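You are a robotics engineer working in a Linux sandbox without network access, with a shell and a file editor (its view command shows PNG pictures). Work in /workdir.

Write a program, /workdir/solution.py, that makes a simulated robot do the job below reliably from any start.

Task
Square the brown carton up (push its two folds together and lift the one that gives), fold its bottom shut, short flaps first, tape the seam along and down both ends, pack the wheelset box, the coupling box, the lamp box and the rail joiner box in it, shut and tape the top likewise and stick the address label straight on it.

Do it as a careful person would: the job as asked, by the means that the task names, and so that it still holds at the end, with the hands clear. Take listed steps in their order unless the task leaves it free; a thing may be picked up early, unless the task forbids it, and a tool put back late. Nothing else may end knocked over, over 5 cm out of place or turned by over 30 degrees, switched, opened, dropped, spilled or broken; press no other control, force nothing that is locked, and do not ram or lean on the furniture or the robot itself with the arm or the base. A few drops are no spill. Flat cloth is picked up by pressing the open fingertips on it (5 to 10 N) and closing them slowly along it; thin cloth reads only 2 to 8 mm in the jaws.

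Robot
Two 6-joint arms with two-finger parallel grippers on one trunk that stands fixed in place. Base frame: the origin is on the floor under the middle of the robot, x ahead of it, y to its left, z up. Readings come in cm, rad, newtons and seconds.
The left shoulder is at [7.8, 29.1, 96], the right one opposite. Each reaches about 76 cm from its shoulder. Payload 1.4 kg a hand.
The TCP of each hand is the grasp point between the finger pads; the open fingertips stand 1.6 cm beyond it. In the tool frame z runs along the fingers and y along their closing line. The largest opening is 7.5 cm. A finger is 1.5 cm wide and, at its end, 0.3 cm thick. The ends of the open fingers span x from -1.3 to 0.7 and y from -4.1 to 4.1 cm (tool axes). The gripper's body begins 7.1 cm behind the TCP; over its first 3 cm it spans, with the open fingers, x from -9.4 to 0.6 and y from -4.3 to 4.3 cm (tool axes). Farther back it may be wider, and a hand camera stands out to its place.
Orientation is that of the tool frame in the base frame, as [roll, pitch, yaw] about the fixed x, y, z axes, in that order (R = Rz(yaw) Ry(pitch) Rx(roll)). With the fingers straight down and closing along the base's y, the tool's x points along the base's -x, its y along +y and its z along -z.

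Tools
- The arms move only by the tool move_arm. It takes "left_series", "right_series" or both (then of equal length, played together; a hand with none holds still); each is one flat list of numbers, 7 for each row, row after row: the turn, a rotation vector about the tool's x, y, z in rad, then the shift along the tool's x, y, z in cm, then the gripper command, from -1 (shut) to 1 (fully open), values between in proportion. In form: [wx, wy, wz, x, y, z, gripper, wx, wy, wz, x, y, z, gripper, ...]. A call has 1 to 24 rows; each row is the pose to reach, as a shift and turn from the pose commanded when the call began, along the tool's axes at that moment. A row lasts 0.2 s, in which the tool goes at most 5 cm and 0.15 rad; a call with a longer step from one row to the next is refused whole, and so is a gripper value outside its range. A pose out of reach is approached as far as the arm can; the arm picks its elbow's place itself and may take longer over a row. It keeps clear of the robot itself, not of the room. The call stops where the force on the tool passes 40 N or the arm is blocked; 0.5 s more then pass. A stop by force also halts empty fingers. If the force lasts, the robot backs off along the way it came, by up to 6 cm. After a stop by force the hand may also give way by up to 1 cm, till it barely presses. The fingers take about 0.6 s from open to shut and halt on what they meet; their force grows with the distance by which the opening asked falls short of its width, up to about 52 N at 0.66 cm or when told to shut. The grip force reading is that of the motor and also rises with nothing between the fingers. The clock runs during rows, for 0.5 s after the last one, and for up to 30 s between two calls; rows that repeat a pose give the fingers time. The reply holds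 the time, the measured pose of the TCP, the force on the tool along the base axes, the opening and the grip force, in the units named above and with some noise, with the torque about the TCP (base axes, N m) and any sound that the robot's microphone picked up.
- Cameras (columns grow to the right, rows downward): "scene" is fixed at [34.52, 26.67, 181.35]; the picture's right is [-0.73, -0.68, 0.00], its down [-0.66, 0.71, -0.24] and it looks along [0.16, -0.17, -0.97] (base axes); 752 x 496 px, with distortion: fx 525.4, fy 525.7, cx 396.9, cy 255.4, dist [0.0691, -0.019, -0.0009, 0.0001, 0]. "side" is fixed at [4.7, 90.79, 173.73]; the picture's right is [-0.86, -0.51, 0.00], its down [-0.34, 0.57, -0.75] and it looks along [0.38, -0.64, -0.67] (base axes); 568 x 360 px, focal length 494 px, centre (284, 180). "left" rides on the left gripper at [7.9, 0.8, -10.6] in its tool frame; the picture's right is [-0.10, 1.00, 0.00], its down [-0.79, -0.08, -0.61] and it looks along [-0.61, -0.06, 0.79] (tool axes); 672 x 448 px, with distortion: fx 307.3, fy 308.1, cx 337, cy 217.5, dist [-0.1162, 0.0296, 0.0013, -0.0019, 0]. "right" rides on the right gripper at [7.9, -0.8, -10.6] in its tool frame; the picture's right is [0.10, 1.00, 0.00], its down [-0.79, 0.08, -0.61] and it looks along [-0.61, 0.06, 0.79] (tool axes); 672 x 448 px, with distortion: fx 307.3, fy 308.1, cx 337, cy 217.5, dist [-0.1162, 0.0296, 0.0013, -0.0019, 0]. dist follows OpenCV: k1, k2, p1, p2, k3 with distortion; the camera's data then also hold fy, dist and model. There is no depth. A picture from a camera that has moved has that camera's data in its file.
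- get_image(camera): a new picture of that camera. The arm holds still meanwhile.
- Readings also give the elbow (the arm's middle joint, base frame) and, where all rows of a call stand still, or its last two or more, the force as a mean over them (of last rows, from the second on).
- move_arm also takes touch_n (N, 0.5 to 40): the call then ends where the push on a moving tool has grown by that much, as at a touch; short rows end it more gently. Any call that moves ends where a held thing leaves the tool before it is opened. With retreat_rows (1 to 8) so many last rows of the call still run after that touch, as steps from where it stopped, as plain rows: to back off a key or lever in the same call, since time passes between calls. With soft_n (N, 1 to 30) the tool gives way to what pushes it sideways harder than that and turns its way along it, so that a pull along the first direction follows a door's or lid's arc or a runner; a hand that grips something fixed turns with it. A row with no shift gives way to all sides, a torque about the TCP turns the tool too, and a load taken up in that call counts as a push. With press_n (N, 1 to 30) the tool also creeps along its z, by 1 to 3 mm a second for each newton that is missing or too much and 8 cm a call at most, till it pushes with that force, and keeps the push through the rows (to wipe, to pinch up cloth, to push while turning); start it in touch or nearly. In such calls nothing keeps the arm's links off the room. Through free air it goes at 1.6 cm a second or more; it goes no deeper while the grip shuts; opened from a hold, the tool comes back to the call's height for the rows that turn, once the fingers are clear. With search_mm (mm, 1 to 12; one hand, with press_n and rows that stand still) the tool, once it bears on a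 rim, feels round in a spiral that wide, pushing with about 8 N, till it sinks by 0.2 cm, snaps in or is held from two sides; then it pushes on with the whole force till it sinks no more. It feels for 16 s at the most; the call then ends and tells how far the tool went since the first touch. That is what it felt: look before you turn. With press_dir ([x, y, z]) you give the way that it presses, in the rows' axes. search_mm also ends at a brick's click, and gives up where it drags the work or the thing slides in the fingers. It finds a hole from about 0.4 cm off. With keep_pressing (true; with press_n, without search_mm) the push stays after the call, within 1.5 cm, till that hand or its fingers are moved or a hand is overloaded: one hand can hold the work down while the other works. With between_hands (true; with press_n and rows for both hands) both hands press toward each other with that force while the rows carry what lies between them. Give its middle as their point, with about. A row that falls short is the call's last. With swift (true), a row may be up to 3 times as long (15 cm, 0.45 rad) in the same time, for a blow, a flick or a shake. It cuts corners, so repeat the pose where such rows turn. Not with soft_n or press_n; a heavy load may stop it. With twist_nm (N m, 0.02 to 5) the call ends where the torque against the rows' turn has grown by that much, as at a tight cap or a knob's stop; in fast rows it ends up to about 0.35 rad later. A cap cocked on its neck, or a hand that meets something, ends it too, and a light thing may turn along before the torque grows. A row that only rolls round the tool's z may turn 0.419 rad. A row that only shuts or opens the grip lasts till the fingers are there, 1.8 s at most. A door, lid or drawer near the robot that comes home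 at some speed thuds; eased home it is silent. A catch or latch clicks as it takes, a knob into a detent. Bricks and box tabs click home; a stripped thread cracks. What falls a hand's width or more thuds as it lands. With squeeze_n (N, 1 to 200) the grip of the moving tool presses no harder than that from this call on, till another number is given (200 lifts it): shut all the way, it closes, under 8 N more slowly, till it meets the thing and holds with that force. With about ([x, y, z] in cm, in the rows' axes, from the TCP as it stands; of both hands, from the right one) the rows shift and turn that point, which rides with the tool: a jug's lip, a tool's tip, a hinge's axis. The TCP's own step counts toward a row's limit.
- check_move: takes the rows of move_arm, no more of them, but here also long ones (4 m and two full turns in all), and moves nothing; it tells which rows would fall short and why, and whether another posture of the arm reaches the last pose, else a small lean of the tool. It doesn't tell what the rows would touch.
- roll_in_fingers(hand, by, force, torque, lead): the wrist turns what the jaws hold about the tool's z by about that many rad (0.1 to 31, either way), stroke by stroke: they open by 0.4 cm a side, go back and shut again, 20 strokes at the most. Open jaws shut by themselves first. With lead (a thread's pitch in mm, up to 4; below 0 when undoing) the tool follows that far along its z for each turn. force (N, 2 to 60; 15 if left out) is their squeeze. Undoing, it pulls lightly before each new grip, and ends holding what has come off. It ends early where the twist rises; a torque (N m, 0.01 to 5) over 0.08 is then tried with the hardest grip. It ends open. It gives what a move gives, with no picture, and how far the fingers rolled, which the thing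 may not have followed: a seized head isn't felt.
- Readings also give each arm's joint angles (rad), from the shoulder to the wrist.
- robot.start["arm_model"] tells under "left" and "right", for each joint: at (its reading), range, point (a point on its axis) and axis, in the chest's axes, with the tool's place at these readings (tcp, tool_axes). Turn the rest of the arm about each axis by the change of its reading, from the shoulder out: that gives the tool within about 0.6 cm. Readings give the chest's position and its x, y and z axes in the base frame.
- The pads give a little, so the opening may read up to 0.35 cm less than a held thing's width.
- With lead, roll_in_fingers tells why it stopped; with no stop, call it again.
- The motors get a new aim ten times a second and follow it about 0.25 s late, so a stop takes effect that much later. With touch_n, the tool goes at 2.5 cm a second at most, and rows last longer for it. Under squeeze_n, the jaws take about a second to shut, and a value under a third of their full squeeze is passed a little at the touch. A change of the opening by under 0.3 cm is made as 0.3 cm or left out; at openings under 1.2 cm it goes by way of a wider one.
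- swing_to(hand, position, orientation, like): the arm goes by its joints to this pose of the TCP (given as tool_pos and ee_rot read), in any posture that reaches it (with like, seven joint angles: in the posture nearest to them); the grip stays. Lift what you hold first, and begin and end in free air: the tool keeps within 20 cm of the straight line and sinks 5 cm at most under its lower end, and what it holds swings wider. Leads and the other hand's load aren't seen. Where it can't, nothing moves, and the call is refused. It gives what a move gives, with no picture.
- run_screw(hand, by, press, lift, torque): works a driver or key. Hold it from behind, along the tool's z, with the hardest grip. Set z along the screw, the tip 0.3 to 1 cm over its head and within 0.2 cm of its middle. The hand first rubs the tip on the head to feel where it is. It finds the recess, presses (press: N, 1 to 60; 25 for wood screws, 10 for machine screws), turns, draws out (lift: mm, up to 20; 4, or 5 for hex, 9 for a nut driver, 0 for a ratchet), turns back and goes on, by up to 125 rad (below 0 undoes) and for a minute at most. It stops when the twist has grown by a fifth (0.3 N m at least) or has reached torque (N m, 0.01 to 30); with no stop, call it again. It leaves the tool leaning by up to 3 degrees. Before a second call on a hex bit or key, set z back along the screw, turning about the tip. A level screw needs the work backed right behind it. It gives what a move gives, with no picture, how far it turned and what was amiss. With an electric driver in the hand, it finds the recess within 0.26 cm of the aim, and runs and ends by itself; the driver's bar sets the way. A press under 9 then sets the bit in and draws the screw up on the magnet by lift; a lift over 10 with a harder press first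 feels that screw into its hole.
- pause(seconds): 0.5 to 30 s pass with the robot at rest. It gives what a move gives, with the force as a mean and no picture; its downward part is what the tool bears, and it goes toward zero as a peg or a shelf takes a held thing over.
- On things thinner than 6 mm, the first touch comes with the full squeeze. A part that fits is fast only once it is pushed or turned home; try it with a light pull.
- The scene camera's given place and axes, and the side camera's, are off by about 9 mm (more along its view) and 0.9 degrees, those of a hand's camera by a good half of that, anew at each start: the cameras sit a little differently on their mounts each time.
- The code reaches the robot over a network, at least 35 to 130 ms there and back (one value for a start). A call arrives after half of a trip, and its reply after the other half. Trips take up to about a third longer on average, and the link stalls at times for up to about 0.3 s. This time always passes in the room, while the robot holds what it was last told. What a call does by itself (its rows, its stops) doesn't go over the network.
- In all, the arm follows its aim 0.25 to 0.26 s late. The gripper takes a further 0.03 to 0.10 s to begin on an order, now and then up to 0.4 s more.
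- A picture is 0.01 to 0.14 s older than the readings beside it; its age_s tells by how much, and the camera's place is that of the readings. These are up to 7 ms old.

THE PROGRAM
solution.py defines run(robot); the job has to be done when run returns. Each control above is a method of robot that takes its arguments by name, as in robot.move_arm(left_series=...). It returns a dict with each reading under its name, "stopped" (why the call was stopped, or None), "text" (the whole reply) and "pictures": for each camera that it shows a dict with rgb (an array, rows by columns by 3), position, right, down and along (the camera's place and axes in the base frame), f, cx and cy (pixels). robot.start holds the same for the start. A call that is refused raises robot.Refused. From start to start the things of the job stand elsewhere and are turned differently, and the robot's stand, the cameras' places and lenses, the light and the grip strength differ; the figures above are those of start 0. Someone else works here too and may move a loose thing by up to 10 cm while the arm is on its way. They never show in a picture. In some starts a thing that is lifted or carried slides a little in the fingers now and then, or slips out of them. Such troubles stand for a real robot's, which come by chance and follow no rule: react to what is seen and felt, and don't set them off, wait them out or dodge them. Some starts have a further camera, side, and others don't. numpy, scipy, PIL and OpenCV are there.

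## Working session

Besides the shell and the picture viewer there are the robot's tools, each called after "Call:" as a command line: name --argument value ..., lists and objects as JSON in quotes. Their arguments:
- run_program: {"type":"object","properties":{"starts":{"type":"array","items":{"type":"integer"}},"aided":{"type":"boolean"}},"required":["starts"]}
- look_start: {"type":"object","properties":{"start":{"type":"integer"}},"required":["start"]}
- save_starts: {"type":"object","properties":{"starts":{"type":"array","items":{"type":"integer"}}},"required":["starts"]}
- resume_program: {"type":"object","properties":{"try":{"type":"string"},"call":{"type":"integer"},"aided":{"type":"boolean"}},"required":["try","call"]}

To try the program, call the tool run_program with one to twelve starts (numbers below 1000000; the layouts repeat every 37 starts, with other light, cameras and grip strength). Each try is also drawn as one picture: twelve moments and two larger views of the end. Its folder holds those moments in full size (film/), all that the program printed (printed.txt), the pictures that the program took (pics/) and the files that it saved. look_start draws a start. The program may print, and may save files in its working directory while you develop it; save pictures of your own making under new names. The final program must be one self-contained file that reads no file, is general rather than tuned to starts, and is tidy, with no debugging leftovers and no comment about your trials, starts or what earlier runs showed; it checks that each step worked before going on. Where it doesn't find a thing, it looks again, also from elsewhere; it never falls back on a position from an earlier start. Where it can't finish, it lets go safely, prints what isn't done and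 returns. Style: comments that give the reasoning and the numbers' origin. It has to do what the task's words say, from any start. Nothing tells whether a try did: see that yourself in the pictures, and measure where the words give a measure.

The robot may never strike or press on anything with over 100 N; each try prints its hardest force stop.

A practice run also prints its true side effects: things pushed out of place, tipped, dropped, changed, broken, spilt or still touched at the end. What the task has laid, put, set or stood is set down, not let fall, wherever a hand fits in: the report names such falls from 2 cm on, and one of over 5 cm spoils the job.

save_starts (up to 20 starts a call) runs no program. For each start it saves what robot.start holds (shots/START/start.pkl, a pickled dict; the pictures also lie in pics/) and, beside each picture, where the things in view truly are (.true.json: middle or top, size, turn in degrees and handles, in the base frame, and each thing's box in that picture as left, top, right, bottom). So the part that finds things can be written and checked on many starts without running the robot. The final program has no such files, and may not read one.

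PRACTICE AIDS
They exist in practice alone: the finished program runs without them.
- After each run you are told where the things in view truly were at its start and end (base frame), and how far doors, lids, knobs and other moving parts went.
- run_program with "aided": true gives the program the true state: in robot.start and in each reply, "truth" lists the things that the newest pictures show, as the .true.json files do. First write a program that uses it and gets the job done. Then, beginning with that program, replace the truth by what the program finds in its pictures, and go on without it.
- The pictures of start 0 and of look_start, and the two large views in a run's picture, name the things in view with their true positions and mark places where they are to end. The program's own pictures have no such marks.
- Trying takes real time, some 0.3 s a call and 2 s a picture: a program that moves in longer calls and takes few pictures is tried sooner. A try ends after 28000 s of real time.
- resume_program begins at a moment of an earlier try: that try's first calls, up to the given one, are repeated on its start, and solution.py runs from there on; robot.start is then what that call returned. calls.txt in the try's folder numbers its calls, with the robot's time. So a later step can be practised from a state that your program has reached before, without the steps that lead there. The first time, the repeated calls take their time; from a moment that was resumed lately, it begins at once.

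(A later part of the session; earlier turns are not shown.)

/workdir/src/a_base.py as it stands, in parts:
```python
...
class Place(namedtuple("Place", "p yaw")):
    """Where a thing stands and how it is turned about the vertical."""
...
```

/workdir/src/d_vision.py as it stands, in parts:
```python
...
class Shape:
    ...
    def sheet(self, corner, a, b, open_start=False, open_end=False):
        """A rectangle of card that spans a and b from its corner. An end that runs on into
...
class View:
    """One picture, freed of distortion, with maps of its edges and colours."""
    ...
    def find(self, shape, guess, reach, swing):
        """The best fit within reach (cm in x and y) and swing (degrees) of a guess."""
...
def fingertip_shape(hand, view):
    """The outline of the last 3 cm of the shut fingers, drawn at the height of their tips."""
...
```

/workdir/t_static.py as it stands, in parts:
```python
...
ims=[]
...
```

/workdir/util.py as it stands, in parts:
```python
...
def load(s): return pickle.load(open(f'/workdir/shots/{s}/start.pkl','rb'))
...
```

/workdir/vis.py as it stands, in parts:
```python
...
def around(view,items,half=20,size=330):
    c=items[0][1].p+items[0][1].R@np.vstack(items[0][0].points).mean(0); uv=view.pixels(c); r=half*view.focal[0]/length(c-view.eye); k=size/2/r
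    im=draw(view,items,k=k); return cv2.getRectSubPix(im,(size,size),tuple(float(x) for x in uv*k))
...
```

```bash
cd /workdir && sed -n 400,770p src/e_job.py
```

```text
            return {hand: touch(hand, style, axis, half, force) for hand, style in styles.items()}

        def follow(stations):
            rig.move({hand: [goals[hand] for goals in stations] for hand in styles}, step=1)

        axes = path(self.approach(lambda place: pinch(path(place)[0], END + 3)))
        # 4 N hold the carton's 1 N with room to spare, and still let it swing.
        half = END - rig.feel(pinch(axes[0], END, 4), before=0.9, beyond=1.3, stride=0.3)
        follow([pinch(axis, half, 4) for axis in axes[1:3]])
        rig.pause(2)
        follow([pinch(axis, half, 4) for axis in axes[3:]])
        follow([pinch(axes[-1], half + away) for away in (1, 3.5)])
        self.note_carton(after)

    def work_spot(self, least_y, from_board):
        return Place(vec(np.clip(self.front + 10, 45, 48), max(least_y, self.board_edge + from_board), 0), WORK_YAW)

    def stand_up(self):
        self.tumble((-2.8, 0), np.hypot(OPEN + 2.8, MID_X),
                    self.carton._replace(place=self.work_spot(14, 16.5), lying=False))
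        self.see_carton("shear")

    def turn_over(self):
        """Two more quarter turns. The open flaps draw the centre of mass 1.1 cm their way.
        The carton ends farther left, to leave room for handing the boxes over."""
        spot = self.work_spot(25, 28)
        if not self.carton.foot_shut:
            self.tumble((-4, -1.1), np.hypot(OPEN - 1.1, MID_X + 4), Carton(spot, True, True))
            self.see_carton()
        self.tumble((-3.4, 0), np.hypot(SHUT + 3.4, MID_X), Carton(spot, False, True))
        self.see_carton()

    # -- Folding --------------------------------------------------------------------------

    def fold_short_flaps(self):
        """Both at once, so that the pushes cancel. They spring back by two fifths of their
        deepest fold, so they are pushed as far into the carton as they go."""
        rig = self.rig
        fingers = hand_points(0)
        fingers = fingers[fingers[:, 2] > -8] + 0.3 * X

        def on_flap(hand, style, place, angle, force=0, off=0):
            azimuth, roll, x = style
            R = aim(-hand.side * azimuth, np.interp(angle, (60, 134), (60, 28)), hand.side * roll)
            inward = -hand.side * Y
            outward, normal = inward * sin(angle) + Z * cos(angle), Z * sin(angle) - inward * cos(angle)
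            radius = np.interp(angle, (40, 60), (5, 5.6))
            points = fingers @ R.T
            stands_off = -(points @ normal)[points @ outward + radius < FLAP].min()
            tip = (vec(x, hand.side * MID_Y, SHORT_HINGE) + outward * radius
                   + normal * (stands_off + CARD / 2 + off) + 0.3 * R[:, 0])
            return Goal(place.at(*tip), place.R @ R, place.R @ -normal * force, 0)

        begin = {self.left: self.carton.left, self.right: self.carton.right}
        styles = {hand: rig.choose(hand, [(70, 35, 0), (60, 45, 0), (45, 40, -0.5), (30, 30, -1)],
                                   lambda style: [on_flap(hand, style, self.carton.place, a, off=off)
                                                  for a, off in ((0, 3), (70, 3), (90, 0), (134, 0))],
                                   without=("carton",))
                  for hand in rig.hands}
        place = self.approach(lambda place: {hand: on_flap(hand, styles[hand], place, begin[hand], off=3)
                                             for hand in rig.hands})

        def fold(stations, step):
            rig.move({hand: [on_flap(hand, styles[hand], place, max(a, begin[hand]), *more) for a, *more in stations]
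                      for hand in rig.hands}, step=step)

        # A crease takes about 30 N cm once it yields.
        fold([(0,), (10, 2), (20, 4)] + [(a, 5.5) for a in (30, 40, *range(54, 135, 10))], 0.7)
        rig.pause(2)
        fold([(120, 4), (105, 2), (90, 1), (75,), (70, 0, 2), (40, 0, 4)], 1.5)
        self.note_carton(self.carton._replace(left=80, right=80, shear=0))
        self.see_carton("shear", "left", "right")
        if min(self.carton.left, self.carton.right) < 62:
            raise Snag("a short flap stands up again")

    def fold_long_flaps(self):
        """Creases the long flaps, the far one first, so that they lean well in."""
        for name, side in (("far", 1), ("near", -1)):
            if getattr(self.carton, name) < 33:
                self.roll_flap(name, side)
                self.see_carton("near", "far")
        if min(self.carton.near, self.carton.far) < 33:
            raise Snag("a long flap stands up again")

    def roll_flap(self, name, side):
        """Takes a long flap by its right corner and rolls it in about its crease. A push
        would slide the light carton; a twist doesn't. The short flaps' edges would jam the
        first long flap, so the left hand keeps them down till that flap lies over them."""
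        rig, left, right = self.rig, self.left, self.right
        begin = getattr(self.carton, name)

        def corner(place, tilt, angle, out=0, down=0, gap=None):
            R = ry(-side * angle)
            tip = vec(side * MID_X, 0, LONG_HINGE - down) + R @ vec(0, -7.6 - out, 4.6)
            return Goal(place.at(*tip), place.R @ R @ aim(90, tilt), gap=gap)

        def over_gap(place, z, gap):
            return Goal(place.at(-2.2 - 0.2 * max(z - 6.5, 0), 0, z), place.R @ aim(0, 24), gap=gap)

        tilt = rig.choose(right, (78, 70, 62), lambda tilt: [
            corner(self.carton.place, tilt, a, out, gap=4.5) for a, out in ((0, 6), (45, 6), (80, 0))],
            without=("carton",))
        first = side > 0

        def ready(place):
            goals = {right: corner(place, tilt, begin, out=6, gap=4.5)}
            return {left: over_gap(place, OPEN + 2, 3), **goals} if first else goals

        place = self.approach(ready)
        if first:
            # The open fingers span the gap between the short flaps with half a centimetre to
            # spare. Spreading them in the gap first centres the carton under them.
            rig.go(left, over_gap(place, 6.5, 3), over_gap(place, 3.9, 3))
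            rig.go(left, over_gap(place, 3.9, 5), over_gap(place, 3.9, 6), over_gap(place, 3.9, 6))
            rig.go(left, over_gap(place, 3.9, 5), over_gap(place, 6.8, 5), over_gap(place, 6.8, WIDE))
            rig.go(left, over_gap(place, 3.7, WIDE), step=0.6)
        rig.go(right, corner(place, tilt, begin))
        rig.grip(right, 0, squeeze_n=200)
        try:
            if right.width < 0.12:
                raise Snag("the fingers missed the flap")
            # Bearing down a little keeps the twist from lifting the carton.
            rig.go(right, *[corner(place, tilt, a, down=1) for a in (begin, begin + 10, begin + 20)], step=0.7)
            if length(rotvec(right.R.T @ right.goal.R)) > np.radians(10):
                raise Snag("the flap is jammed")
            rig.go(right, *[corner(place, tilt, a, down=1.2) for a in np.linspace(begin + 20, 70, 6)], step=0.8)
            if first:
                rig.go(left, over_gap(place, 6.5, WIDE), over_gap(place, OPEN + 2, WIDE))
            rig.go(right, corner(place, tilt, 80, down=1), step=0.8)
            rig.go(right, *[corner(place, tilt, a, down=down) for a, down in ((65, 0.7), (55, 0.3), (44, 0))], step=1.2)
            self.note_carton(self.carton._replace(**{name: 44}))
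        finally:
            rig.grip(right, 2.5)
            rig.shift(right, place.R @ Y * -6)

    # -- Taping ---------------------------------------------------------------------------

    def tape(self):
        """One hand holds the gun, so the other can't both keep the two flaps down and stay
        out of its way. It keeps them down from the right while their left half is taped;
        then it only has to steady the carton for the whole strip."""
        self.take_gun()
        if min(self.carton.near, self.carton.far) < 80:
            self.tack()
        self.lay_strip()
        self.lay_gun_down()
        self.see_carton("near", "far")

    def roller(self, y, z, lean, push=(0, 0)):
        """The roller at y and z in the seam's plane. Lean is how far the gun's handle is
        ahead of it; the push is along y and z."""
        place = self.carton.place
        return Goal(place.at(0, y, z), place.R @ rx(-lean) @ aim(0, 90), place.R @ vec(0, *push))

    def stroke(self, *stations, step=0.5):
        """Rolls through the stations; gives how often tape was heard coming off the roll."""
        before = self.rig.heard["rip"]
        self.rig.go(self.left, *[self.roller(*station) for station in stations], step=step)
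        return self.rig.heard["rip"] - before

    def tack(self):
        rig, left, right = self.rig, self.left, self.right
        top = SHUT + ROLLER_RADIUS

        def astride(place, tilt, angle, force=0, up=0):
            # Each finger's lower corner stays on its flap 5.6 cm from the crease.
            R = place.R @ aim(90, tilt)
            x = MID_X - 5.6 * sin(angle) + CARD / 2 * cos(angle)
            z = LONG_HINGE + 5.6 * cos(angle) + CARD / 2 * sin(angle) + up
            return Goal(place.at(0, -5, z) - 0.7 * R[:, 0], R, -force * Z, min(2 * x, WIDE))

        tilt = rig.choose(right, (56, 64), lambda tilt: [
            astride(self.carton.place, tilt, a, up=up) for a, up in ((40, 4), (90, 0))], without=("carton",))
        place = self.approach(lambda place: {right: astride(place, tilt, 40, up=4)})
        rig.go(right, *[astride(place, tilt, a, force) for a, force in (
            (40, 0), (50, 3), (60, 7), (70, 10), (80, 12), (90, 14))], step=0.6)
        self.note_carton(self.carton._replace(near=90, far=90, left=90, right=90))
        left.work_with(ROLLER)
        rig.travel({left: self.roller(3, top + 3.5, 38)})
        top -= rig.feel({left: self.roller(2.5, top, 38, (0, -8))}, before=1.2, stride=0.5)
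        rips = self.stroke((9.6, top, 38, (1, -8))) + self.down_left_end(top)
        rig.shift(right, NOTHING, 4 * Z - place.R @ Y * 3, step=1)
        if rips < 3:
            raise Snag("the tape didn't take")

    def down_left_end(self, top):
        """Lifts off at the left edge (rolling over it, the roller would drop), starts again
        right under it, rolls 4 cm down and leans the blade onto the wall to cut."""
        wall, high = END + ROLLER_RADIUS, top - 1.9
        self.stroke((10.4, top + 0.5, 45), (wall + 1.5, top + 0.4, 55), (wall + 1.8, high, 58), step=0.8)
        wall += self.rig.feel({self.left: self.roller(wall, high, 58, (-6, 0))}, before=0.8) * -1
        rips = self.stroke((wall, high - 4.2, 58, (-6, -1)))
        cuts = self.rig.heard["snap"]
        for lean in (33, 22):
            if self.rig.heard["snap"] == cuts:
                self.stroke((wall + 0.2, high - 4.2, lean, (-4, 0)))
        self.stroke((wall + 4, high - 3, 30), (wall + 8, top + 4, 20), step=2)
        if self.rig.heard["snap"] == cuts:
            raise Snag("the tape wasn't cut")
        return rips

    def lay_strip(self):
        rig, left, right = self.rig, self.left, self.right
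        top, wall = SHUT + ROLLER_RADIUS, -END - ROLLER_RADIUS

        def steady(place, azimuth, up=0, force=0):
            return Goal(place.at(5, -6, SHUT + 0.65 + up), place.R @ aim(azimuth, 75, -10), -force * Z, 0)

        azimuth = rig.choose(right, (117, 112, 107), lambda azimuth: [
            steady(self.carton.place, azimuth, up) for up in (0, 3)], without=("carton",))
        self.see_carton(clear=False)
        place = self.approach(lambda place: {right: steady(place, azimuth, 3)})
        rig.feel({right: steady(place, azimuth, force=13)})
        left.work_with(ROLLER)
        rig.travel({left: self.roller(wall - 2.5, top + 3, 0)})
        self.stroke((wall - 2.5, 0, 0), step=1.5)
        wall += rig.feel({left: self.roller(wall, 0, 0, (6, 0))}, before=1.2, beyond=2.5, stride=0.6)
        right_end = self.stroke((wall, 4.2, 0, (6, 0)))
        # Still pushing, the roller climbs over the edge and springs onto the top.
        self.stroke((wall + 0.7, 5, 0, (4, 0)), (wall + 0.7, 5.8, 0, (4, 0)), (wall + 2.3, top + 0.2, 0, (2, 0)))
        seam = self.stroke((wall + 3.1, top, 3, (1, -4)), (wall + 4.1, top, 8, (1, -8)), (-4, top, 15, (1, -8)),
                           (2, top, 25, (1, -8)))
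        top = place.local(left.p)[2]
        seam += self.stroke((6, top, 30, (1, -8)), (9.6, top, 38, (1, -8)))
        left_end = self.down_left_end(top)
        rig.shift(right, NOTHING, 4 * Z, step=1)
        self.tape_heard = right_end, seam, left_end
        # The roll is heard about every 1.5 cm of tape that sticks.
        if min(right_end, left_end) < 1 or seam < 8:
            raise Snag("the tape didn't take everywhere")

    # -- Packing --------------------------------------------------------------------------

    def pack(self, name):
        """Only the right arm reaches the board, and only the left one down into the carton:
        the box is handed over by way of the bench. The boxes go side by side on the floor,
        since a pile would be in the short flaps' way."""
        end, row = ((1, 1), (1, -1), (-1, -1), (-1, 1))[list(BOXES).index(name)]
        self.hand_over(name, end)
        self.put_in(name, end, row)

    def from_above(self, name, place, end, lean, up=0, row=0):
        """The left hand on a box that lies along the x of place. Only leaning, with its
        camera raised toward the carton's end, does the hand fit between the flaps."""
        long, wide, high = BOXES[name][1]
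        return Goal(place.at(end * min(1.4, long / 2 - 1.6), 0, high - 0.8) + up * Z,
                    place.R @ rx(-row) @ ry(-end * lean) @ aim(0, 0, 90 + 90 * end), gap=wide + 2.6)

    def grasp_box(self, hand, name, goal):
        wide = BOXES[name][1][1]
        self.rig.go(hand, goal, step=1.2)
        self.rig.grip(hand, 0, squeeze_n=18)
        if abs(hand.width - wide) > 0.6:
            self.rig.grip(hand, goal.gap)
            self.rig.shift(hand, 6 * Z)
            raise Snag(f"the fingers missed the {name}")
        box = self.places[name]
        del self.rig.obstacles[name]
        hand.cargo = [(*(box.at(x, 0, 1.6) - goal.p) @ goal.R, 2) for x in (-2, 0, 2)]

    def set_box_down(self, hand, name, goal, play):
        self.rig.feel({hand: goal._replace(push=-2 * Z, gap=0)}, before=0.8, stride=0.4)
        hand.cargo = ()
        self.rig.grip(hand, BOXES[name][1][1] + play)

    def hand_over(self, name, end):
        rig, left, right = self.rig, self.left, self.right
        long, wide, high = BOXES[name][1]

        def from_behind(place, style, up=0):
            tilt, skew, x = style
            return Goal(place.at(x, 0, high - 1.3) + up * Z, aim(place.yaw + skew, tilt), gap=WIDE if skew else wide + 2.8)

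        def style_for(place):
            styles = [(tilt, skew, x) for skew in (0, 15, -15, 28) for x in (0, 1.3 - long / 2)
                      for tilt in (20, 28, 35, 42, 48)]
            return rig.choose(right, styles, lambda style: [from_behind(place, style, up) for up in (0, 4.5)],
                              without=(name, "board"))

        box = self.reach_for(name, lambda place: {right: from_behind(place, style_for(place), 4.5)}, "right")
        style = style_for(box)
        self.grasp_box(right, name, from_behind(box, style))
        rig.shift(right, 4.5 * Z)
        style = style[0], 0, style[2]   # the fingers have turned it their way
        spots = [(Place(vec(self.front + x, max(self.board_edge + 5.5, y), BENCH), yaw), lean)
                 for lean in (25, 18, 10, 0) for y in (3, 0, -3) for x in (5, 7) for yaw in (40, 25, 55, 70)]
        spot, self.lean = rig.choose(left, spots, lambda s: [
            self.from_above(name, s[0], end, s[1], up) for up in (0, 4.5)])
        rig.travel({right: from_behind(spot, style, 3.5)._replace(gap=0)})
        self.set_box_down(right, name, from_behind(spot, style), 2)
        rig.shift(right, 4.5 * Z)
        self.note(name, spot)
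        self.rest(right)
        if not self.spot(self.look(), name, [spot], 3, 15):
            self.search(name)

    def put_in(self, name, end, row):
        rig, hand = self.rig, self.left
        box = self.reach_for(name, lambda place: {hand: self.from_above(name, place, end, self.lean, 4.5)}, "left")
        self.grasp_box(hand, name, self.from_above(name, box, end, self.lean))
        rig.shift(hand, 4.5 * Z)
        offset = min(1.4, BOXES[name][1][0] / 2 - 1.6)

        def way_in(place):
            # High up the wrist has to lean forward; the tips go out to their row once
            # the hand's body is between the walls.
            return [self.from_above(name, Place(place.at(x, end * (6.2 - offset), 2 * CARD - SHUT), place.yaw + 90),
                                    end, 25, up, -side)._replace(gap=None)
                    for x, up, side in ((2, 18, 12), (1.5, 12, 7), (row, 7, 3 * row), (2.8 * row, 3.5, 7 * row),
                                        (2.8 * row, 0, 7 * row))]

        *way, floor = way_in(self.approach(lambda place: {hand: way_in(place)[0]}))
        rig.go(hand, *way[1:], step=1.2)
        self.set_box_down(hand, name, floor, 1.2)
        rig.go(hand, *way[::-1], step=2)
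        self.see_carton()

    # -- The label ------------------------------------------------------------------------

    def stick_label(self):
        """The right hand draws the label off its feeder and holds it over the near flap. It
        would stay on that hand's finger, so the left one presses it on before it is let go."""
        rig, left, right = self.rig, self.left, self.right
        held = 1.6 - LABEL[0] / 2   # the fingertips reach 1.6 cm over its end

        def at_end(label, tilt, back=0, up=0, gap=None):
            return Goal(label.at(held - back, 0, up), aim(label.yaw, tilt, -90), gap=gap)

        tilt = rig.choose(right, (78, 72, 66, 60), lambda tilt: [
            at_end(self.places["label"], tilt, back, gap=3) for back in (0, 4)], without=("label",))
        label = self.reach_for("label", lambda label: {right: at_end(label, tilt, 4, gap=3)}, "scene")
        rig.go(right, at_end(label, tilt), step=1)
        rig.grip(right, 0, squeeze_n=200)
        rig.go(right, at_end(label, tilt, 3.5, 0.5), at_end(label, tilt, 4, 7), step=0.8)
        right.cargo = [(x, -z * 0.3, z, 1) for x in (-3.5, 3.5) for z in (0, 5, 9.5)]

        def target(place):
            return Place(place.at(-2.9, 0, SHUT), place.yaw + 90)

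        goal = target(self.approach(lambda place: {right: at_end(target(place), 76, up=5)}))
        rig.go(right, at_end(goal, 76, up=1), step=0.8)
        pose = self.carton.place.R @ aim(-20, 25)

        def dab(along, across, force=0, up=0):
            return Goal(goal.at(along, across, up + 0.3), pose, -force * Z, 0)

        rig.travel({left: dab(4, 0, up=3)})
        rig.feel({left: dab(4, 0, 8)})
        bare = self.left.goal.p[2] - dab(0, 0).p[2]
        rig.grip(right, 1)
        right.cargo = ()
        rig.go(right, at_end(goal, 76, 4, 0.9), at_end(goal, 76, 9, 4), step=0.6)
        rig.shift(left, NOTHING, 2 * Z)
        self.rest(right)
        for along in (4.4, 2.2, 0, -2.2, -4.4):
            rig.go(left, *[dab(along, across, force, bare + up) for across in (0, -2.5, 2.5)
                           for force, up in ((0, 1.5), (0, 0), (8, 0), (0, 0), (0, 1.5))], step=1)
        rig.shift(left, 4 * Z)
        self.rest()


def run(robot):
    job = Job(robot)
    for name, step in job.steps():
        step()
```

```bash
cd /workdir && cat dev.py fake.py build.py vis.py last.sh mont.py crop.py; cat util.py | head -60
```

```text
"""Development harness: checkpoints, truth comparison, optional truth override."""
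import os, pickle, time, traceback, numpy as np
import core
from core import *
np.set_printoptions(precision=1,suppress=True,linewidth=200)
class Tap:
    "counts calls, keeps the newest truth"
    def __init__(s,robot): s.r=robot; s.start=robot.start; s.n=0; s.T={}; s.fresh={}; s.t=robot.start.get('t',0); s.last=robot.start; s.take(robot.start)
    def take(s,r):
        t=r.get('truth')
        if t is not None:
            things={x['name'].replace('brown carton ',''):x for x in (t.get('things',[]) if isinstance(t,dict) else t)}
            s.T.update(things); s.fresh=things
        if 'left_tool_pos' in r: s.last=r; s.t=r['t']
    def __getattr__(s,k):
        f=getattr(s.r,k)
        if k=='Refused': return f
        def call(**kw):
            r=f(**kw); s.n+=1; s.take(r)
            if k=='get_image': s.pic=r['pictures'][kw['camera']]
            else:
                odd=[l[:110] for l in r['text'].split('\n') if not l.startswith(('t:','left_','right_','chest','heard: rip','heard: snap','stops so far')) and 'joints allow' not in l and l.strip()]
                if odd: print('   !!',s.n,odd)
            return r
        return call
def true_carton(T,like):
    "Carton from the listed parts, in the attitude of `like`"
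    ang=lambda n:T[n]['now'] if n in T else None
    th=next((T[n]['now'] for n in('left wall','right wall') if n in T),None)
    if th is None: th=180-T['back wall']['now'] if 'back wall' in T else 90
    u,v,w=Y,Z,X; d=-u*cos(th)+v*sin(th); P=[];W=[]
    mids={'front':-d*MID_X,'back':d*MID_X,'left':u*MID_Y,'right':-u*MID_Y}
    for k,m in mids.items():
        n='brown carton' if k=='front' else k+' wall'
        if n in T: P.append(m); W.append(T[n]['centre'])
        for e,sg in(('bottom',-1),('top',1)):
            n=f'{k} {e} flap'
            if n in T: P.append(m+w*sg*(4.6 if k in('front','back') else 4.25)); W.append(T[n]['pivot'])
    if len(P)<3: return None
    P,W=np.array(P),np.array(W,float); R=Rotation.align_vectors(W-W.mean(0),P-P.mean(0))[0].as_matrix(); c=W.mean(0)-R@P.mean(0)
    yaw=bearing(R@u)-90; Q=rz(yaw); own=Q@ry(-90) if like.lying else Q
    e='top' if like.foot_shut else 'bottom'; sg=1 if e=='top' else -1
    tilt=np.degrees(np.arccos(np.clip((R@w*sg)@own[:,2],-1,1))); bk=(R@v)@own[:,0]>0
    f=lambda k,old:T.get(f'{k} {e} flap',{'now':old})['now']
    return Carton(Place(c,yaw),like.lying,like.foot_shut,(th-90)*(1 if bk else -1),f('front' if bk else 'back',like.near),f('back' if bk else 'front',like.far),f('left',like.left),f('right',like.right)),tilt
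def brief(c): return '%s %.0f s%.0f n%.0f f%.0f l%.0f r%.0f'%(c.place.p,c.place.yaw,*c[3:])
TRUE={'board':'spares board','label':'address label','gun':'red tape gun','flat carton':'brown carton'}
class Dev(Job):
    override=True; verbose=True
    def look(s,camera='scene'):
        v=super().look(camera); r=s.robot
        pickle.dump(dict(n=r.n,camera=camera,picture=r.pic,truth=r.fresh,covers=v.covers,err=s.scene_error,carton=s.carton,places=dict(s.places),stage=getattr(s,'stage',''),by=traceback.extract_stack()[-2].name,
                         hands={h.name:(h.tip,h.R,h.width) for h in s.rig.hands}),open('look_%03d.pkl'%r.n,'wb'))
        return v
    def note(s,name,place):
        super().note(name,place); t=s.robot.fresh.get(TRUE.get(name,name))
        if t and s.verbose and traceback.extract_stack()[-2].name=='spot':
            p=t['handles'][0] if name=='gun' else t['centre']; print('   ',name,place.p[:2],round(place.yaw),'err',(place.p-p)[:2])
    def see_carton(s,*unknown,clear=True):
        like=s.carton
        try: super().see_carton(*unknown,clear=clear)
        except Snag as e:
            if not s.override: raise
            print('   VISION',e)
        t=true_carton(s.robot.fresh,like)
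        if t:
            print('   ',s.robot.n,'true',brief(t[0]),'tilt %.0f'%t[1],'| err',(s.carton.place.p-t[0].place.p)[:2],'%.0f'%(s.carton.place.yaw-t[0].place.yaw),*['%s%+.0f'%(k[0],getattr(s.carton,k)-getattr(t[0],k)) for k in unknown])
            if s.override:
                if t[1]>12: raise Snag('wrong attitude')
                if s.carton.place.differs(t[0].grounded().place,.8,3): s.note_carton(s.carton._replace(place=t[0].place))
                s.note_carton(s.carton._replace(**{k:getattr(t[0],k) for k in unknown}))
def key(r): return np.r_[r['t']*.2,r['left_tool_pos'],r['right_tool_pos']]
def go(robot,cls=Dev,until=None,first=None):
    tap=Tap(robot); job=cls(tap); k0=0; t0=time.time()
    if robot.start['t']>0:
        f=min(os.listdir('/workdir/ck'),key=lambda f:length(vec(*map(float,f[:-4].split('_')))-key(robot.start))-1e-10*(os.path.getmtime('/workdir/ck/'+f)-1.79e9))
        k0,tap.n,d=pickle.load(open('/workdir/ck/'+f,'rb')); d['robot']=d['rig'].robot=tap; job.__dict__.update(d)
    for k,(name,step) in enumerate(job.steps()):
        if k<k0: continue
        if k==until: break
        if k>k0:
            job.rig.pause(.5); job.rig.robot=None; d={a:b for a,b in job.__dict__.items() if a!='robot'}
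            pickle.dump((k,tap.n,d),open('/workdir/ck/'+'_'.join('%.2f'%x for x in key(tap.last))+'.pkl','wb')); job.rig.robot=tap
        print(f'[{k}] call {tap.n} t{tap.t:.0f} {name}'); job.stage=name
        try: job.attempt(step) if hasattr(job,'attempt') else step()
        except Exception as e:
            print('FAILED at call',tap.n,repr(e),[f'{f.name}:{f.lineno}' for f in traceback.extract_tb(e.__traceback__)[1:]])
            if hasattr(job,'give_up'): job.give_up()
            job.look(); job.look('left'); job.look('right')
            t=job.carton and true_carton(tap.T,job.carton)
            if t: print('true',brief(t[0]),t[1])
            break
    print('end call',tap.n,'t',tap.t,'real %.0f s'%(time.time()-t0))
"""Dry run: ideal arms, truth for sight, no contacts. Finds reach and route troubles."""
import sys, time, core, util, traceback
from core import *
np.set_printoptions(precision=1,suppress=True,linewidth=200)
class Fake:
    def __init__(s,st): s.start=st; s.r=dict(st); s.n=0; s.rows=0; s.worst=(9,)
    def pause(s,seconds): return s.r
    def move_arm(s,**kw):
        s.n+=1; r=s.r; r['text']='heard: rip, rip, rip, rip, rip, snap'; r['stopped']=None
        for h,side in(('left',1),('right',-1)):
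            if h+'_series' not in kw: continue
            rows=np.reshape(kw[h+'_series'],(-1,7)); p0=vec(*r[h+'_tool_pos']); R0=Rotation.from_euler('xyz',r[h+'_ee_rot']).as_matrix(); s.rows+=len(rows)
            assert length(np.diff(rows[:,3:6],axis=0,prepend=0)).max()<5
            for w in rows:
                p,R=p0+R0@w[3:6],R0@turn(w[:3]); q,m=inverse(side,p+1.6*R[:,2],R)
                k=np.minimum(q-LOWEST,HIGHEST-q)
                s.worst=min(s.worst,(round(float(m),2),h[0],'D' if k.min()>m+1e-6 else 'J%d'%(k.argmin()+1),[f.name for f in traceback.extract_stack() if f.name not in('send','move','go','move_arm','<module>','shift')][-1]))
            r[h+'_tool_pos']=p; r[h+'_ee_rot']=Rotation.from_matrix(R).as_euler('xyz'); r[h+'_gripper_width']=3.75*(w[6]+1)
        return r
class Dry(Job):
    def look(s,camera='scene'): return View(s.robot.start['pictures']['scene'])
    def calibrate(s):
        for x, inward, azimuth, tilt in ((50, 7, 60, 72), (45, 10, 25, 65)):
            s.rig.travel({hand: Goal(vec(x, 15 + hand.side * inward, 93),aim(20 - hand.side * (azimuth + 10), tilt, 90 * hand.side), gap=0) for hand in s.rig.hands})
    def spot(s,view,name,guesses,reach,swing):
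        if name in s.places: return True
        shape=THINGS[name][0]; s.note(name,max((view.find(shape,g,reach,swing) for g in guesses),key=lambda f:f[1])[0]); return True
    def search(s,name): s.rest()
    def reach_for(s,name,goals_of,camera): s.rig.travel(goals_of(s.places[name])); s.what=name; return s.places[name]
    def see_carton(s,*a,clear=True):
        if clear: s.rest()
    def approach(s,goals_of): s.rig.travel(goals_of(s.carton.place)); s.what='flap'; return s.carton.place
def feel(s,goals,**k): s.move({h:[g] for h,g in goals.items()}); return 0
Rig.feel=feel; g0=Rig.grip; c0=Rig.choose
def grip(s,hand,gap,**k):
    g0(s,hand,gap,**k)
    if gap==0: hand.width=BOXES[job.what][1][1] if job.what in BOXES else 2.2
def choose(s,hand,styles,goals_of,without=()):
    st=c0(s,hand,styles,goals_of,without); e=s.ease(hand,goals_of(st),without)
    if e<.5: notes.append('%s:%s ease %.1f'%(traceback.extract_stack()[-2].name,hand.name[0],e))
    return st
Rig.grip=grip; Rig.choose=choose
core.Hand.command_for=lambda s,goal:(goal.p-goal.R@s.point,goal.R)
for n in map(int,sys.argv[1:]):
    r=Fake(util.load(n)); job=Dry(r); t0=time.time(); notes=[]
    for k,(name,step) in enumerate(job.steps()):
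        r.worst=(9,)
        try: step()
        except Snag as e: notes.append(f'FAIL {name}: {e} {[f.name+str(f.lineno) for f in traceback.extract_tb(e.__traceback__)[1:4]]}'); break
        if r.worst[0]<.03: notes.append(f'[{k}]{r.worst}')
    print(n,'calls',r.n,'rows',r.rows,'%.0fs'%(time.time()-t0),*notes,flush=True)
import glob
open('/workdir/core.py','w').write(''.join(open(f).read() for f in sorted(glob.glob('/workdir/src/[a-z]_*.py'))))
from core import *
import util
def draw(view,items,im=None,k=1):
    im=cv2.resize(view.rgb,None,fx=k,fy=k,interpolation=cv2.INTER_CUBIC) if im is None else im
    for shape,pl in items:
        P=np.vstack(shape.points); P=P[~hidden(P,pl.local(view.eye),shape.blocks)]; W=pl.p+P@pl.R.T
        for (u,v),s in zip((view.pixels(W)+.5)*k-.5,view.shows(W)): cv2.circle(im,(int(round(u)),int(round(v))),int(k>2),(0,255,0) if s else (255,0,255),-1)
    return im
def around(view,items,half=20,size=330):
    c=items[0][1].p+items[0][1].R@np.vstack(items[0][0].points).mean(0); uv=view.pixels(c); r=half*view.focal[0]/length(c-view.eye); k=size/2/r
    im=draw(view,items,k=k); return cv2.getRectSubPix(im,(size,size),tuple(float(x) for x in uv*k))
def sheet(ims,cols):
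    ims=ims+[ims[0]*0]*(-len(ims)%cols); util.save(np.vstack([np.hstack(ims[i:i+cols]) for i in range(0,len(ims),cols)]),'m')
#!/bin/bash
# montage of last N pictures of the newest run: last.sh N COLS W [pattern]
d=$(ls -d runs/* | tail -1); python3 mont.py $2 $3 $(ls $d/pics/*$4*.png | tail -$1)
import sys,glob
from PIL import Image, ImageDraw
def mont(files,out,cols=2,w=672):
    ims=[Image.open(f).convert('RGB') for f in files]
    ims=[im.resize((w,int(im.height*w/im.width)),Image.LANCZOS) for im in ims]
    h=max(i.height for i in ims); rows=(len(ims)+cols-1)//cols
    W=Image.new('RGB',(w*cols,h*rows))
    for i,(im,f) in enumerate(zip(ims,files)):
        ImageDraw.Draw(im).text((4,4),f.split('/')[-1],fill=(255,255,0)); W.paste(im,((i%cols)*w,(i//cols)*h))
    W.save(out)
if __name__=='__main__':
    mont(sys.argv[3:],'/workdir/v/m.png',int(sys.argv[1]),int(sys.argv[2]))
import sys,glob; from PIL import Image
# crop.py scale name:x0,y0,x1,y1 ... (names: suffix of a picture in the newest run)
d=sorted(glob.glob('/workdir/runs/*'))[-1]; s=float(sys.argv[1]); ims=[]
for a in sys.argv[2:]:
    n,b=a.split(':'); f=n if '/' in n else sorted(glob.glob(f'{d}/pics/*{n}*.png'))[-1]; b=[int(x) for x in b.split(',')]
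    im=Image.open(f).convert('RGB').crop(b); ims.append(im.resize((int(im.width*s),int(im.height*s)),Image.LANCZOS))
m=Image.new('RGB',(sum(i.width for i in ims),max(i.height for i in ims))); x=0
for i in ims: m.paste(i,(x,0)); x+=i.width
m.save('/workdir/v/m.png')
import numpy as np, cv2, json, glob, pickle
from PIL import Image
def load(s): return pickle.load(open(f'/workdir/shots/{s}/start.pkl','rb'))
def truth(s):
    T={}
    for f in glob.glob(f'/workdir/shots/{s}/pics/*.true.json'):
        for t in json.load(open(f))['things']: T[t['name']]=t
    return T
def loadpic(path):
    p=json.load(open(path.replace('.png','.json')))
    p={k:(np.array(v) if isinstance(v,list) else v) for k,v in p.items()}
    p['rgb']=np.array(Image.open(path).convert('RGB'))
    return p
def project(p,X):
    X=np.asarray(X,float)
    d=X-p['position']
    z=d@p['along']; x=d@p['right']/z; y=d@p['down']/z
    k=p.get('dist')
    if k is not None:
        r2=x*x+y*y; g=1+k[0]*r2+k[1]*r2*r2+k[4]*r2**3
        x,y=x*g+2*k[2]*x*y+k[3]*(r2+2*x*x), y*g+k[2]*(r2+2*y*y)+2*k[3]*x*y
    return np.stack([p['f']*x+p['cx'],p.get('fy',p['f'])*y+p['cy']],-1)
def ray(p,uv):
    uv=np.asarray(uv,float)
    xd=(uv[...,0]-p['cx'])/p['f']; yd=(uv[...,1]-p['cy'])/p.get('fy',p['f'])
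    x,y=xd,yd
    k=p.get('dist')
    if k is not None:
        for _ in range(20):
            r2=x*x+y*y; g=1+k[0]*r2+k[1]*r2*r2+k[4]*r2**3
            x,y=(xd-2*k[2]*x*y-k[3]*(r2+2*x*x))/g,(yd-k[2]*(r2+2*y*y)-2*k[3]*x*y)/g
    return x[...,None]*p['right']+y[...,None]*p['down']+p['along']
def onz(p,uv,z):
    r=ray(p,uv); return p['position']+r*((z-p['position'][2])/r[...,2])[...,None]
def top(p,z,x0=25,x1=90,y0=-45,y1=70,s=10,grid=True):
    xs=x1-np.arange(int((x1-x0)*s))/s; ys=y1-np.arange(int((y1-y0)*s))/s
    X=np.stack(list(np.meshgrid(xs,ys,indexing='ij'))+[np.full((len(xs),len(ys)),z)],-1)
    uv=project(p,X).astype(np.float32)
    im=cv2.remap(p['rgb'],uv[...,0],uv[...,1],cv2.INTER_CUBIC)
    if grid:
        for x in range(int(np.ceil(x0/10))*10,int(x1),10):
            r=min(int((x1-x)*s),im.shape[0]-1); im[r,::4]=(0,255,255); cv2.putText(im,str(x),(0,r),0,.45,(0,255,255))
        for y in range(int(np.ceil(y0/10))*10,int(y1),10):
            c=min(int((y1-y)*s),im.shape[1]-1); im[::4,c]=(0,255,255); cv2.putText(im,str(y),(c,12),0,.45,(0,255,255))
    return im
def save(im,name): Image.fromarray(im).save('/workdir/v/'+name+'.png')
```

```bash
cd /workdir && sed -i 's/end, 25, up, -side)._replace/end, 25, up, side)._replace/' src/e_job.py && sed -i 's/^import sys, time, core, util, traceback/import sys, time, core, util, traceback, warnings; warnings.simplefilter("ignore")/' fake.py && python3 build.py && python3 fake.py 31 20
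```

```text
31 calls 310 rows 3253 22s fold_short_flaps:r ease -0.6 [12](-0.09, 'r', 'D', 'fold')
20 calls 296 rows 3037 48s fold_short_flaps:r ease -0.9 [12](-0.12, 'r', 'D', 'fold') FAIL stick the label on: there is no free way for the right hand ['stick_label1625', 'approach32', 'travel502']
```

```bash
cd /workdir && cat solution.py && (nohup python3 fake.py $(seq 0 36) > v/fake.txt 2>&1 &) ; echo started
```

```text
import sys; sys.path.insert(0,'/workdir')
import dev
def run(robot): dev.go(robot)
started
```

Call:
run_program --starts '[31]' --aided true

```text
start 31: the program ran to its end; ended at 58 s after 29 calls; force stops 0; side effects: none; picture: runs/062_start31/film.png
truly, at the start (base frame, cm): brown carton middle [48.0, 20.5, 80.2], turned -90.0 degrees; wheelset box middle [45.0, -12.7, 83.1], turned 0.0 degrees; brown carton inside top [44.0, 20.5, 87.6], turned -90.0 degrees; coupling box middle [44.9, -22.1, 82.6], turned 2.0 degrees; lamp box middle [55.3, -12.7, 82.8], turned -2.0 degrees; rail joiner box middle [55.0, -22.1, 82.7], turned -2.0 degrees; address label middle [67.0, -17.5, 88.9], turned -90.0 degrees; spares board middle [56.0, -17.5, 80.7], turned -90.0 degrees; brown carton back bottom flap middle [39.7, 6.0, 81.1], turned to 0.0 degrees (shut 90.0, open 0.0); brown carton right bottom flap middle [40.1, 2.7, 80.4], turned to -0.0 degrees (shut 90.0, open 0.0); brown carton front bottom flap middle [39.7, 20.5, 80.2], turned to 0.0 degrees (shut 90.0, open 0.0); brown carton left bottom flap middle [40.1, 23.8, 80.8], turned to 0.0 degrees (shut 90.0, open 0.0); brown carton back wall middle [48.0, 6.0, 81.1], turned to 178.0 degrees (shut 90.0, open 0.0); label feeder middle [69.6, -17.5, 85.1],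 turned -90.0 degrees; brown carton right wall middle [48.0, 2.7, 80.4], turned to 2.0 degrees (shut 90.0, open 0.0); brown carton left wall middle [48.0, 23.8, 80.8], turned to 2.0 degrees (shut 90.0, open 0.0)
truly, at the end (base frame, cm): brown carton middle [48.0, 20.5, 80.2], turned -90.0 degrees; wheelset box middle [45.0, -12.7, 83.1], turned 0.0 degrees; brown carton inside top [44.0, 20.5, 87.6], turned -90.0 degrees; coupling box middle [44.9, -22.1, 82.6], turned 2.0 degrees; lamp box middle [55.3, -12.7, 82.8], turned -2.0 degrees; rail joiner box middle [55.0, -22.1, 82.7], turned -2.0 degrees; address label middle [67.0, -17.5, 88.9], turned -90.0 degrees; red tape gun middle [50.9, 42.5, 82.9], turned 0.0 degrees; brown carton left bottom flap middle [40.1, 23.8, 80.8], turned to 0.0 degrees (shut 90.0, open 0.0); brown carton front bottom flap middle [39.7, 20.5, 80.2], turned to 0.0 degrees (shut 90.0, open 0.0); brown carton left wall middle [48.0, 23.8, 80.8], turned to 2.0 degrees (shut 90.0, open 0.0)
truly, parts that move: brown carton back bottom flap turns from 90 (shut) to 0 (open) degrees: 0 at the start, 0 to 0 on the way, 0 at the end; brown carton right bottom flap turns from 90 (shut) to 0 (open) degrees: -0 at the start, -0 to -0 on the way, -0 at the end; brown carton front bottom flap turns from 90 (shut) to 0 (open) degrees: 0 at the start, 0 to 0 on the way, 0 at the end; brown carton left bottom flap turns from 90 (shut) to 0 (open) degrees: 0 at the start, 0 to 0 on the way, 0 at the end; brown carton back wall turns from 90 (shut) to 0 (open) degrees: 178 at the start, 178 to 178 on the way, 178 at the end; brown carton right wall turns from 90 (shut) to 0 (open) degrees: 2 at the start, 2 to 2 on the way, 2 at the end; brown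 carton left wall turns from 90 (shut) to 0 (open) degrees: 2 at the start, 2 to 2 on the way, 2 at the end; brown carton left top flap turns from 90 (shut) to 0 (open) degrees: 0 at the start, 0 to 0 on the way, 0 at the end
[0] call 0 t0 find the things
    label [ 64.7 -16.8] -2 err [-2.3  0.7]
    wheelset box [ 44.2 -11.9] -2 err [-0.8  0.8]
    coupling box [ 44.  -20.9] 1 err [-0.9  1.2]
    lamp box [ 54.  -12.2] -5 err [-1.3  0.5]
    rail joiner box [ 53.6 -21.1] -3 err [-1.4  1. ]
    flat carton [46.9 -0.6] -1 err [ -1.1 -21.1]
    gun [40.6 37.5] -1 err [-1.  -3.3]
[1] call 10 t29 lay the tape gun ready
    gun [40.6 37.5] -1 err [-1.  -3.3]
    gun [40.6 37.5] -1 err [-1.  -3.3]
    gun [40.6 37.5] -1 err [-1.  -3.3]
    gun [40.6 37.5] -1 err [-1.  -3.3]
FAILED at call 26 Snag('the gun keeps being elsewhere') ['park_gun:1130', 'slide_gun:1112', 'grasp_gun:1096', 'reach_for:1005']
end call 29 t 55.1 real 66 s
```

```bash
cd /workdir && ls runs/062_start31 runs/062_start31/pics; cat v/fake.txt; python3 mont.py 2 752 $(ls runs/062_start31/pics/*.png | grep -v '/000' | head -4)
```

```text
runs/062_start31:
calls.txt
film
film.png
look_003.pkl
look_006.pkl
look_009.pkl
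look_012.pkl
look_014.pkl
look_016.pkl
look_018.pkl
look_020.pkl
look_022.pkl
look_024.pkl
look_026.pkl
look_027.pkl
look_028.pkl
look_029.pkl
pics
printed.txt
solution.py

runs/062_start31/pics:
000_left.json
000_left.png
000_right.json
000_right.png
000_scene.json
000_scene.png
000_side.json
000_side.png
004_scene.json
004_scene.png
007_scene.json
007_scene.png
011_scene.json
011_scene.png
015_left.json
015_left.png
017_scene.json
017_scene.png
019_left.json
019_left.png
022_scene.json
022_scene.png
024_left.json
024_left.png
027_scene.json
027_scene.png
029_left.json
029_left.png
032_scene.json
032_scene.png
033_scene.json
033_scene.png
034_left.json
034_left.png
035_right.json
035_right.png
0 calls 12 rows 108 4s FAIL square the carton up: the right hand can't reach [57. 11. 85.] ['square1176', 'drag_flat1167', 'reach_for29']
1 calls 311 rows 3256 21s fold_short_flaps:r ease -0.5 [12](-0.08, 'r', 'D', 'fold')
2 calls 316 rows 3341 20s [2](-0.03, 'r', 'D', 'travel') fold_short_flaps:r ease -0.5 [12](-0.08, 'r', 'D', 'fold')
3 calls 12 rows 108 3s FAIL square the carton up: the right hand can't reach [50. 20. 85.] ['square1176', 'drag_flat1167', 'reach_for29']
4 calls 315 rows 3356 18s [10](-0.01, 'l', 'J4', 'put_in') [11](-0.0, 'l', 'J4', 'put_in') fold_short_flaps:r ease -1.6 [12](-0.22, 'r', 'D', 'fold')
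5 calls 317 rows 3355 19s fold_short_flaps:r ease -0.5 [12](-0.08, 'r', 'D', 'fold')
6 calls 316 rows 3355 19s fold_short_flaps:r ease -0.8 [12](-0.12, 'r', 'D', 'fold')
7 calls 316 rows 3366 19s [10](-0.01, 'l', 'J4', 'put_in') [11](-0.0, 'l', 'J4', 'put_in') fold_short_flaps:r ease -1.6 [12](-0.22, 'r', 'D', 'fold')
8 calls 311 rows 3236 18s [10](-0.01, 'l', 'J4', 'put_in') [11](-0.0, 'l', 'J4', 'put_in') fold_short_flaps:r ease -1.6 [12](-0.22, 'r', 'D', 'fold')
9 calls 12 rows 109 4s FAIL square the carton up: the right hand can't reach [49. 14. 85.] ['square1176', 'drag_flat1167', 'reach_for29']
10 calls 6 rows 69 4s FAIL lay the tape gun ready: the left hand can't reach [48. 51. 88.] ['park_gun1130', 'slide_gun1112', 'grasp_gun1096']
11 calls 317 rows 3358 21s fold_short_flaps:r ease -0.7 [12](-0.1, 'r', 'D', 'fold')
12 calls 317 rows 3359 26s [10](-0.01, 'l', 'J4', 'put_in') [11](-0.0, 'l', 'J4', 'put_in') fold_short_flaps:r ease -1.6 [12](-0.22, 'r', 'D', 'fold')
13 calls 311 rows 3261 24s fold_short_flaps:r ease -0.5 [12](-0.08, 'r', 'D', 'fold')
14 calls 12 rows 108 5s FAIL square the carton up: the right hand can't reach [51. 10. 85.] ['square1176', 'drag_flat1167', 'reach_for29']
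15 calls 12 rows 108 5s FAIL square the carton up: the right hand can't reach [55.  2. 85.] ['square1176', 'drag_flat1167', 'reach_for29']
```

View /workdir/v/m.png

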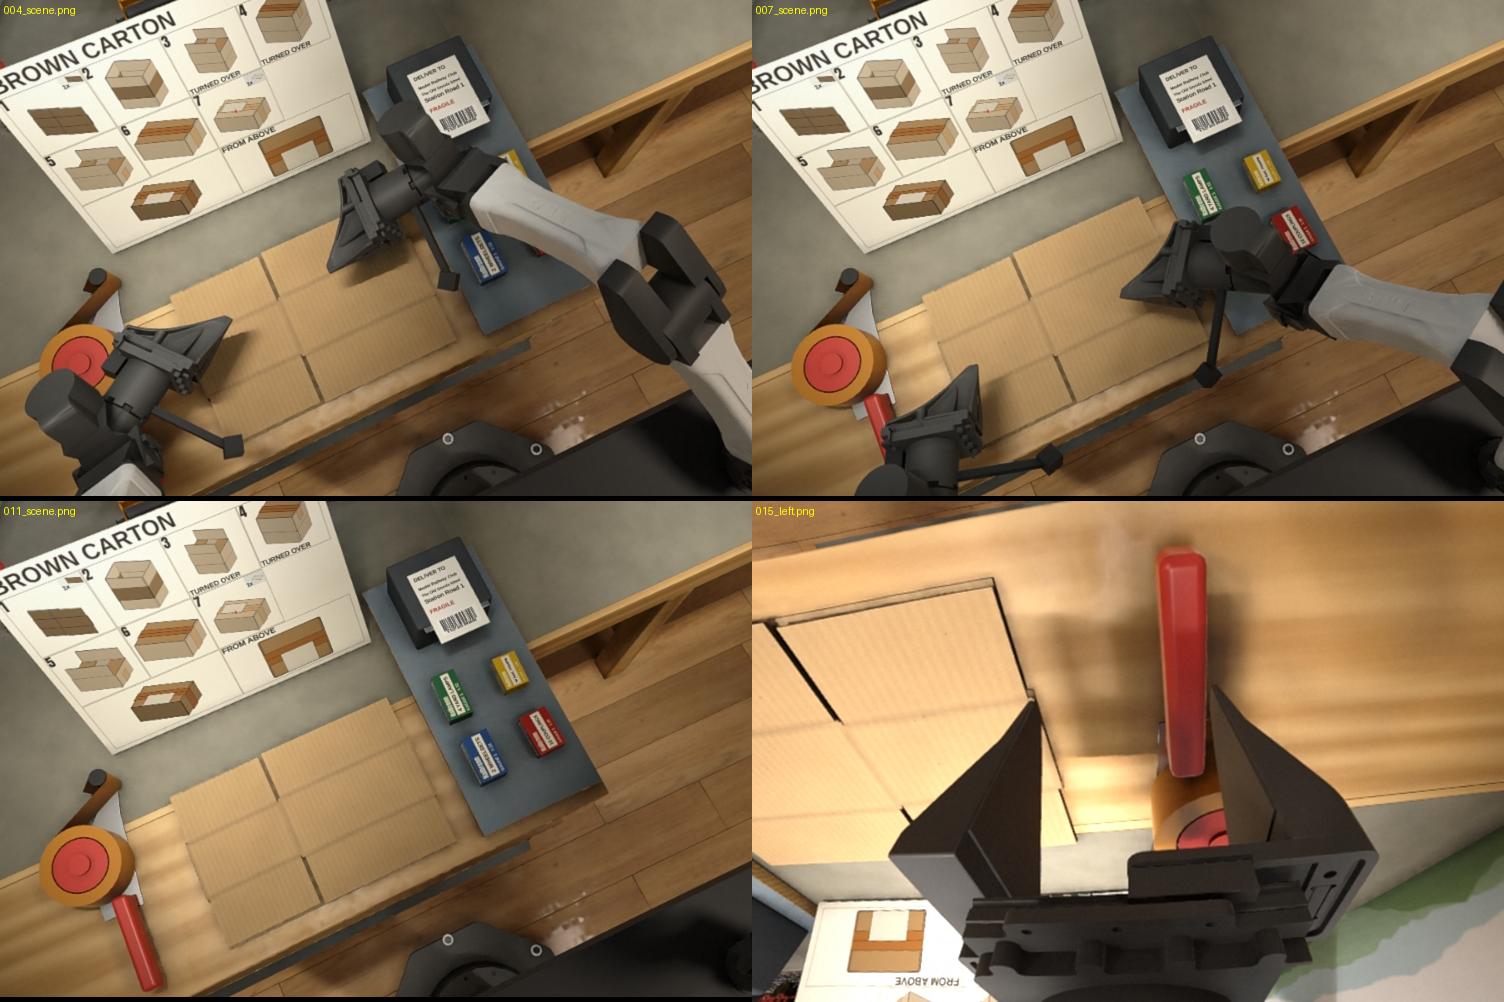

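```bash
cd /workdir && cat > t_cal.py <<'EOF'
import sys,glob,pickle; from vis import *
np.set_printoptions(precision=2,suppress=True,linewidth=200)
d=sys.argv[1]; ims=[]
class H: pass
for f in sorted(glob.glob(d+'/look_*.pkl'))[:2]:
    L=pickle.load(open(f,'rb')); v=View(L['picture'])
    for n,(tip,R,w) in L['hands'].items():
        h=H(); h.tip,h.R=tip,R; sh=fingertip_shape(h,v); pl,sc=v.find(sh,Place(tip,0),5,0); print(n,tip,pl.p-tip,pl.yaw,sc)
        ims.append(around(v,[(sh,Place(tip,0)),(sh,pl)],half=7,size=370))
sheet(ims,4)
EOF
python3 t_cal.py runs/062_start31; sed -n 1,40p t_static.py
```

```text
left [50.01 22.05 93.04] [0.82 4.41 0.  ] -4.7666161735387735 0.8133446279306642
right [50.12  7.99 93.11] [ 3.24 -3.06  0.  ] 6.6623546119500565 0.8917477008952917
left [44.97 25.05 93.09] [-1.63  3.78  0.  ] -8.923102397581227 0.9109963910565217
right [44.99  5.01 92.89] [ 0.64 -0.89  0.  ] -6.868552809872993 1.0067744848934959
from vis import *
import time,sys
ims=[]
for s in range(int(sys.argv[1]),int(sys.argv[2])):
    T=util.truth(s); v=View(util.load(s)['pictures']['scene']); t0=time.time(); out=[]; items=[]
    def err(n,pl,dy=0,per=180):
        if n not in T: return n[:3]+' ?'
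        return n[:3]+'%s%+.0f'%((pl.p-T[n]['centre'])[:2].round(1),fold_angle(pl.yaw-T[n]['yaw']-dy,per))
    b,sc=v.find(board_shape(),Place(vec(57,-18,81.4),0),(12,16),30); out.append(err('spares board',b,90)+' %.2f'%sc); items.append((board_shape(),b))
    l,sc=max((v.find(label_shape(True),Place(b.at(11*e,0,7.5),b.yaw+90-90*e),5,10) for e in(1,-1)),key=lambda f:f[1]); out.append(err('address label',l,90)+' %.2f'%sc); items.append((label_shape(True),l))
    for n in BOXES:
        p,sc=v.find(box_shape(n),b,(20,10),30); out.append(err(n,p)+' %.2f'%sc); items.append((box_shape(n),p))
    p,sc=v.find(gun_shape(),Place(vec(42,42,80),0),(10,18),30); out.append('gun %.2f'%sc); items.append((gun_shape(),p))
    p,sc=v.find(flat_shape(),Place(vec(48,20,80),0),(9,18),30); out.append(err('brown carton',p,90)+' %.2f'%sc); items.append((flat_shape(),p))
    print(s,'%.0fs'%(time.time()-t0),*out); ims.append(draw(v,items))
sheet(ims,2)
```

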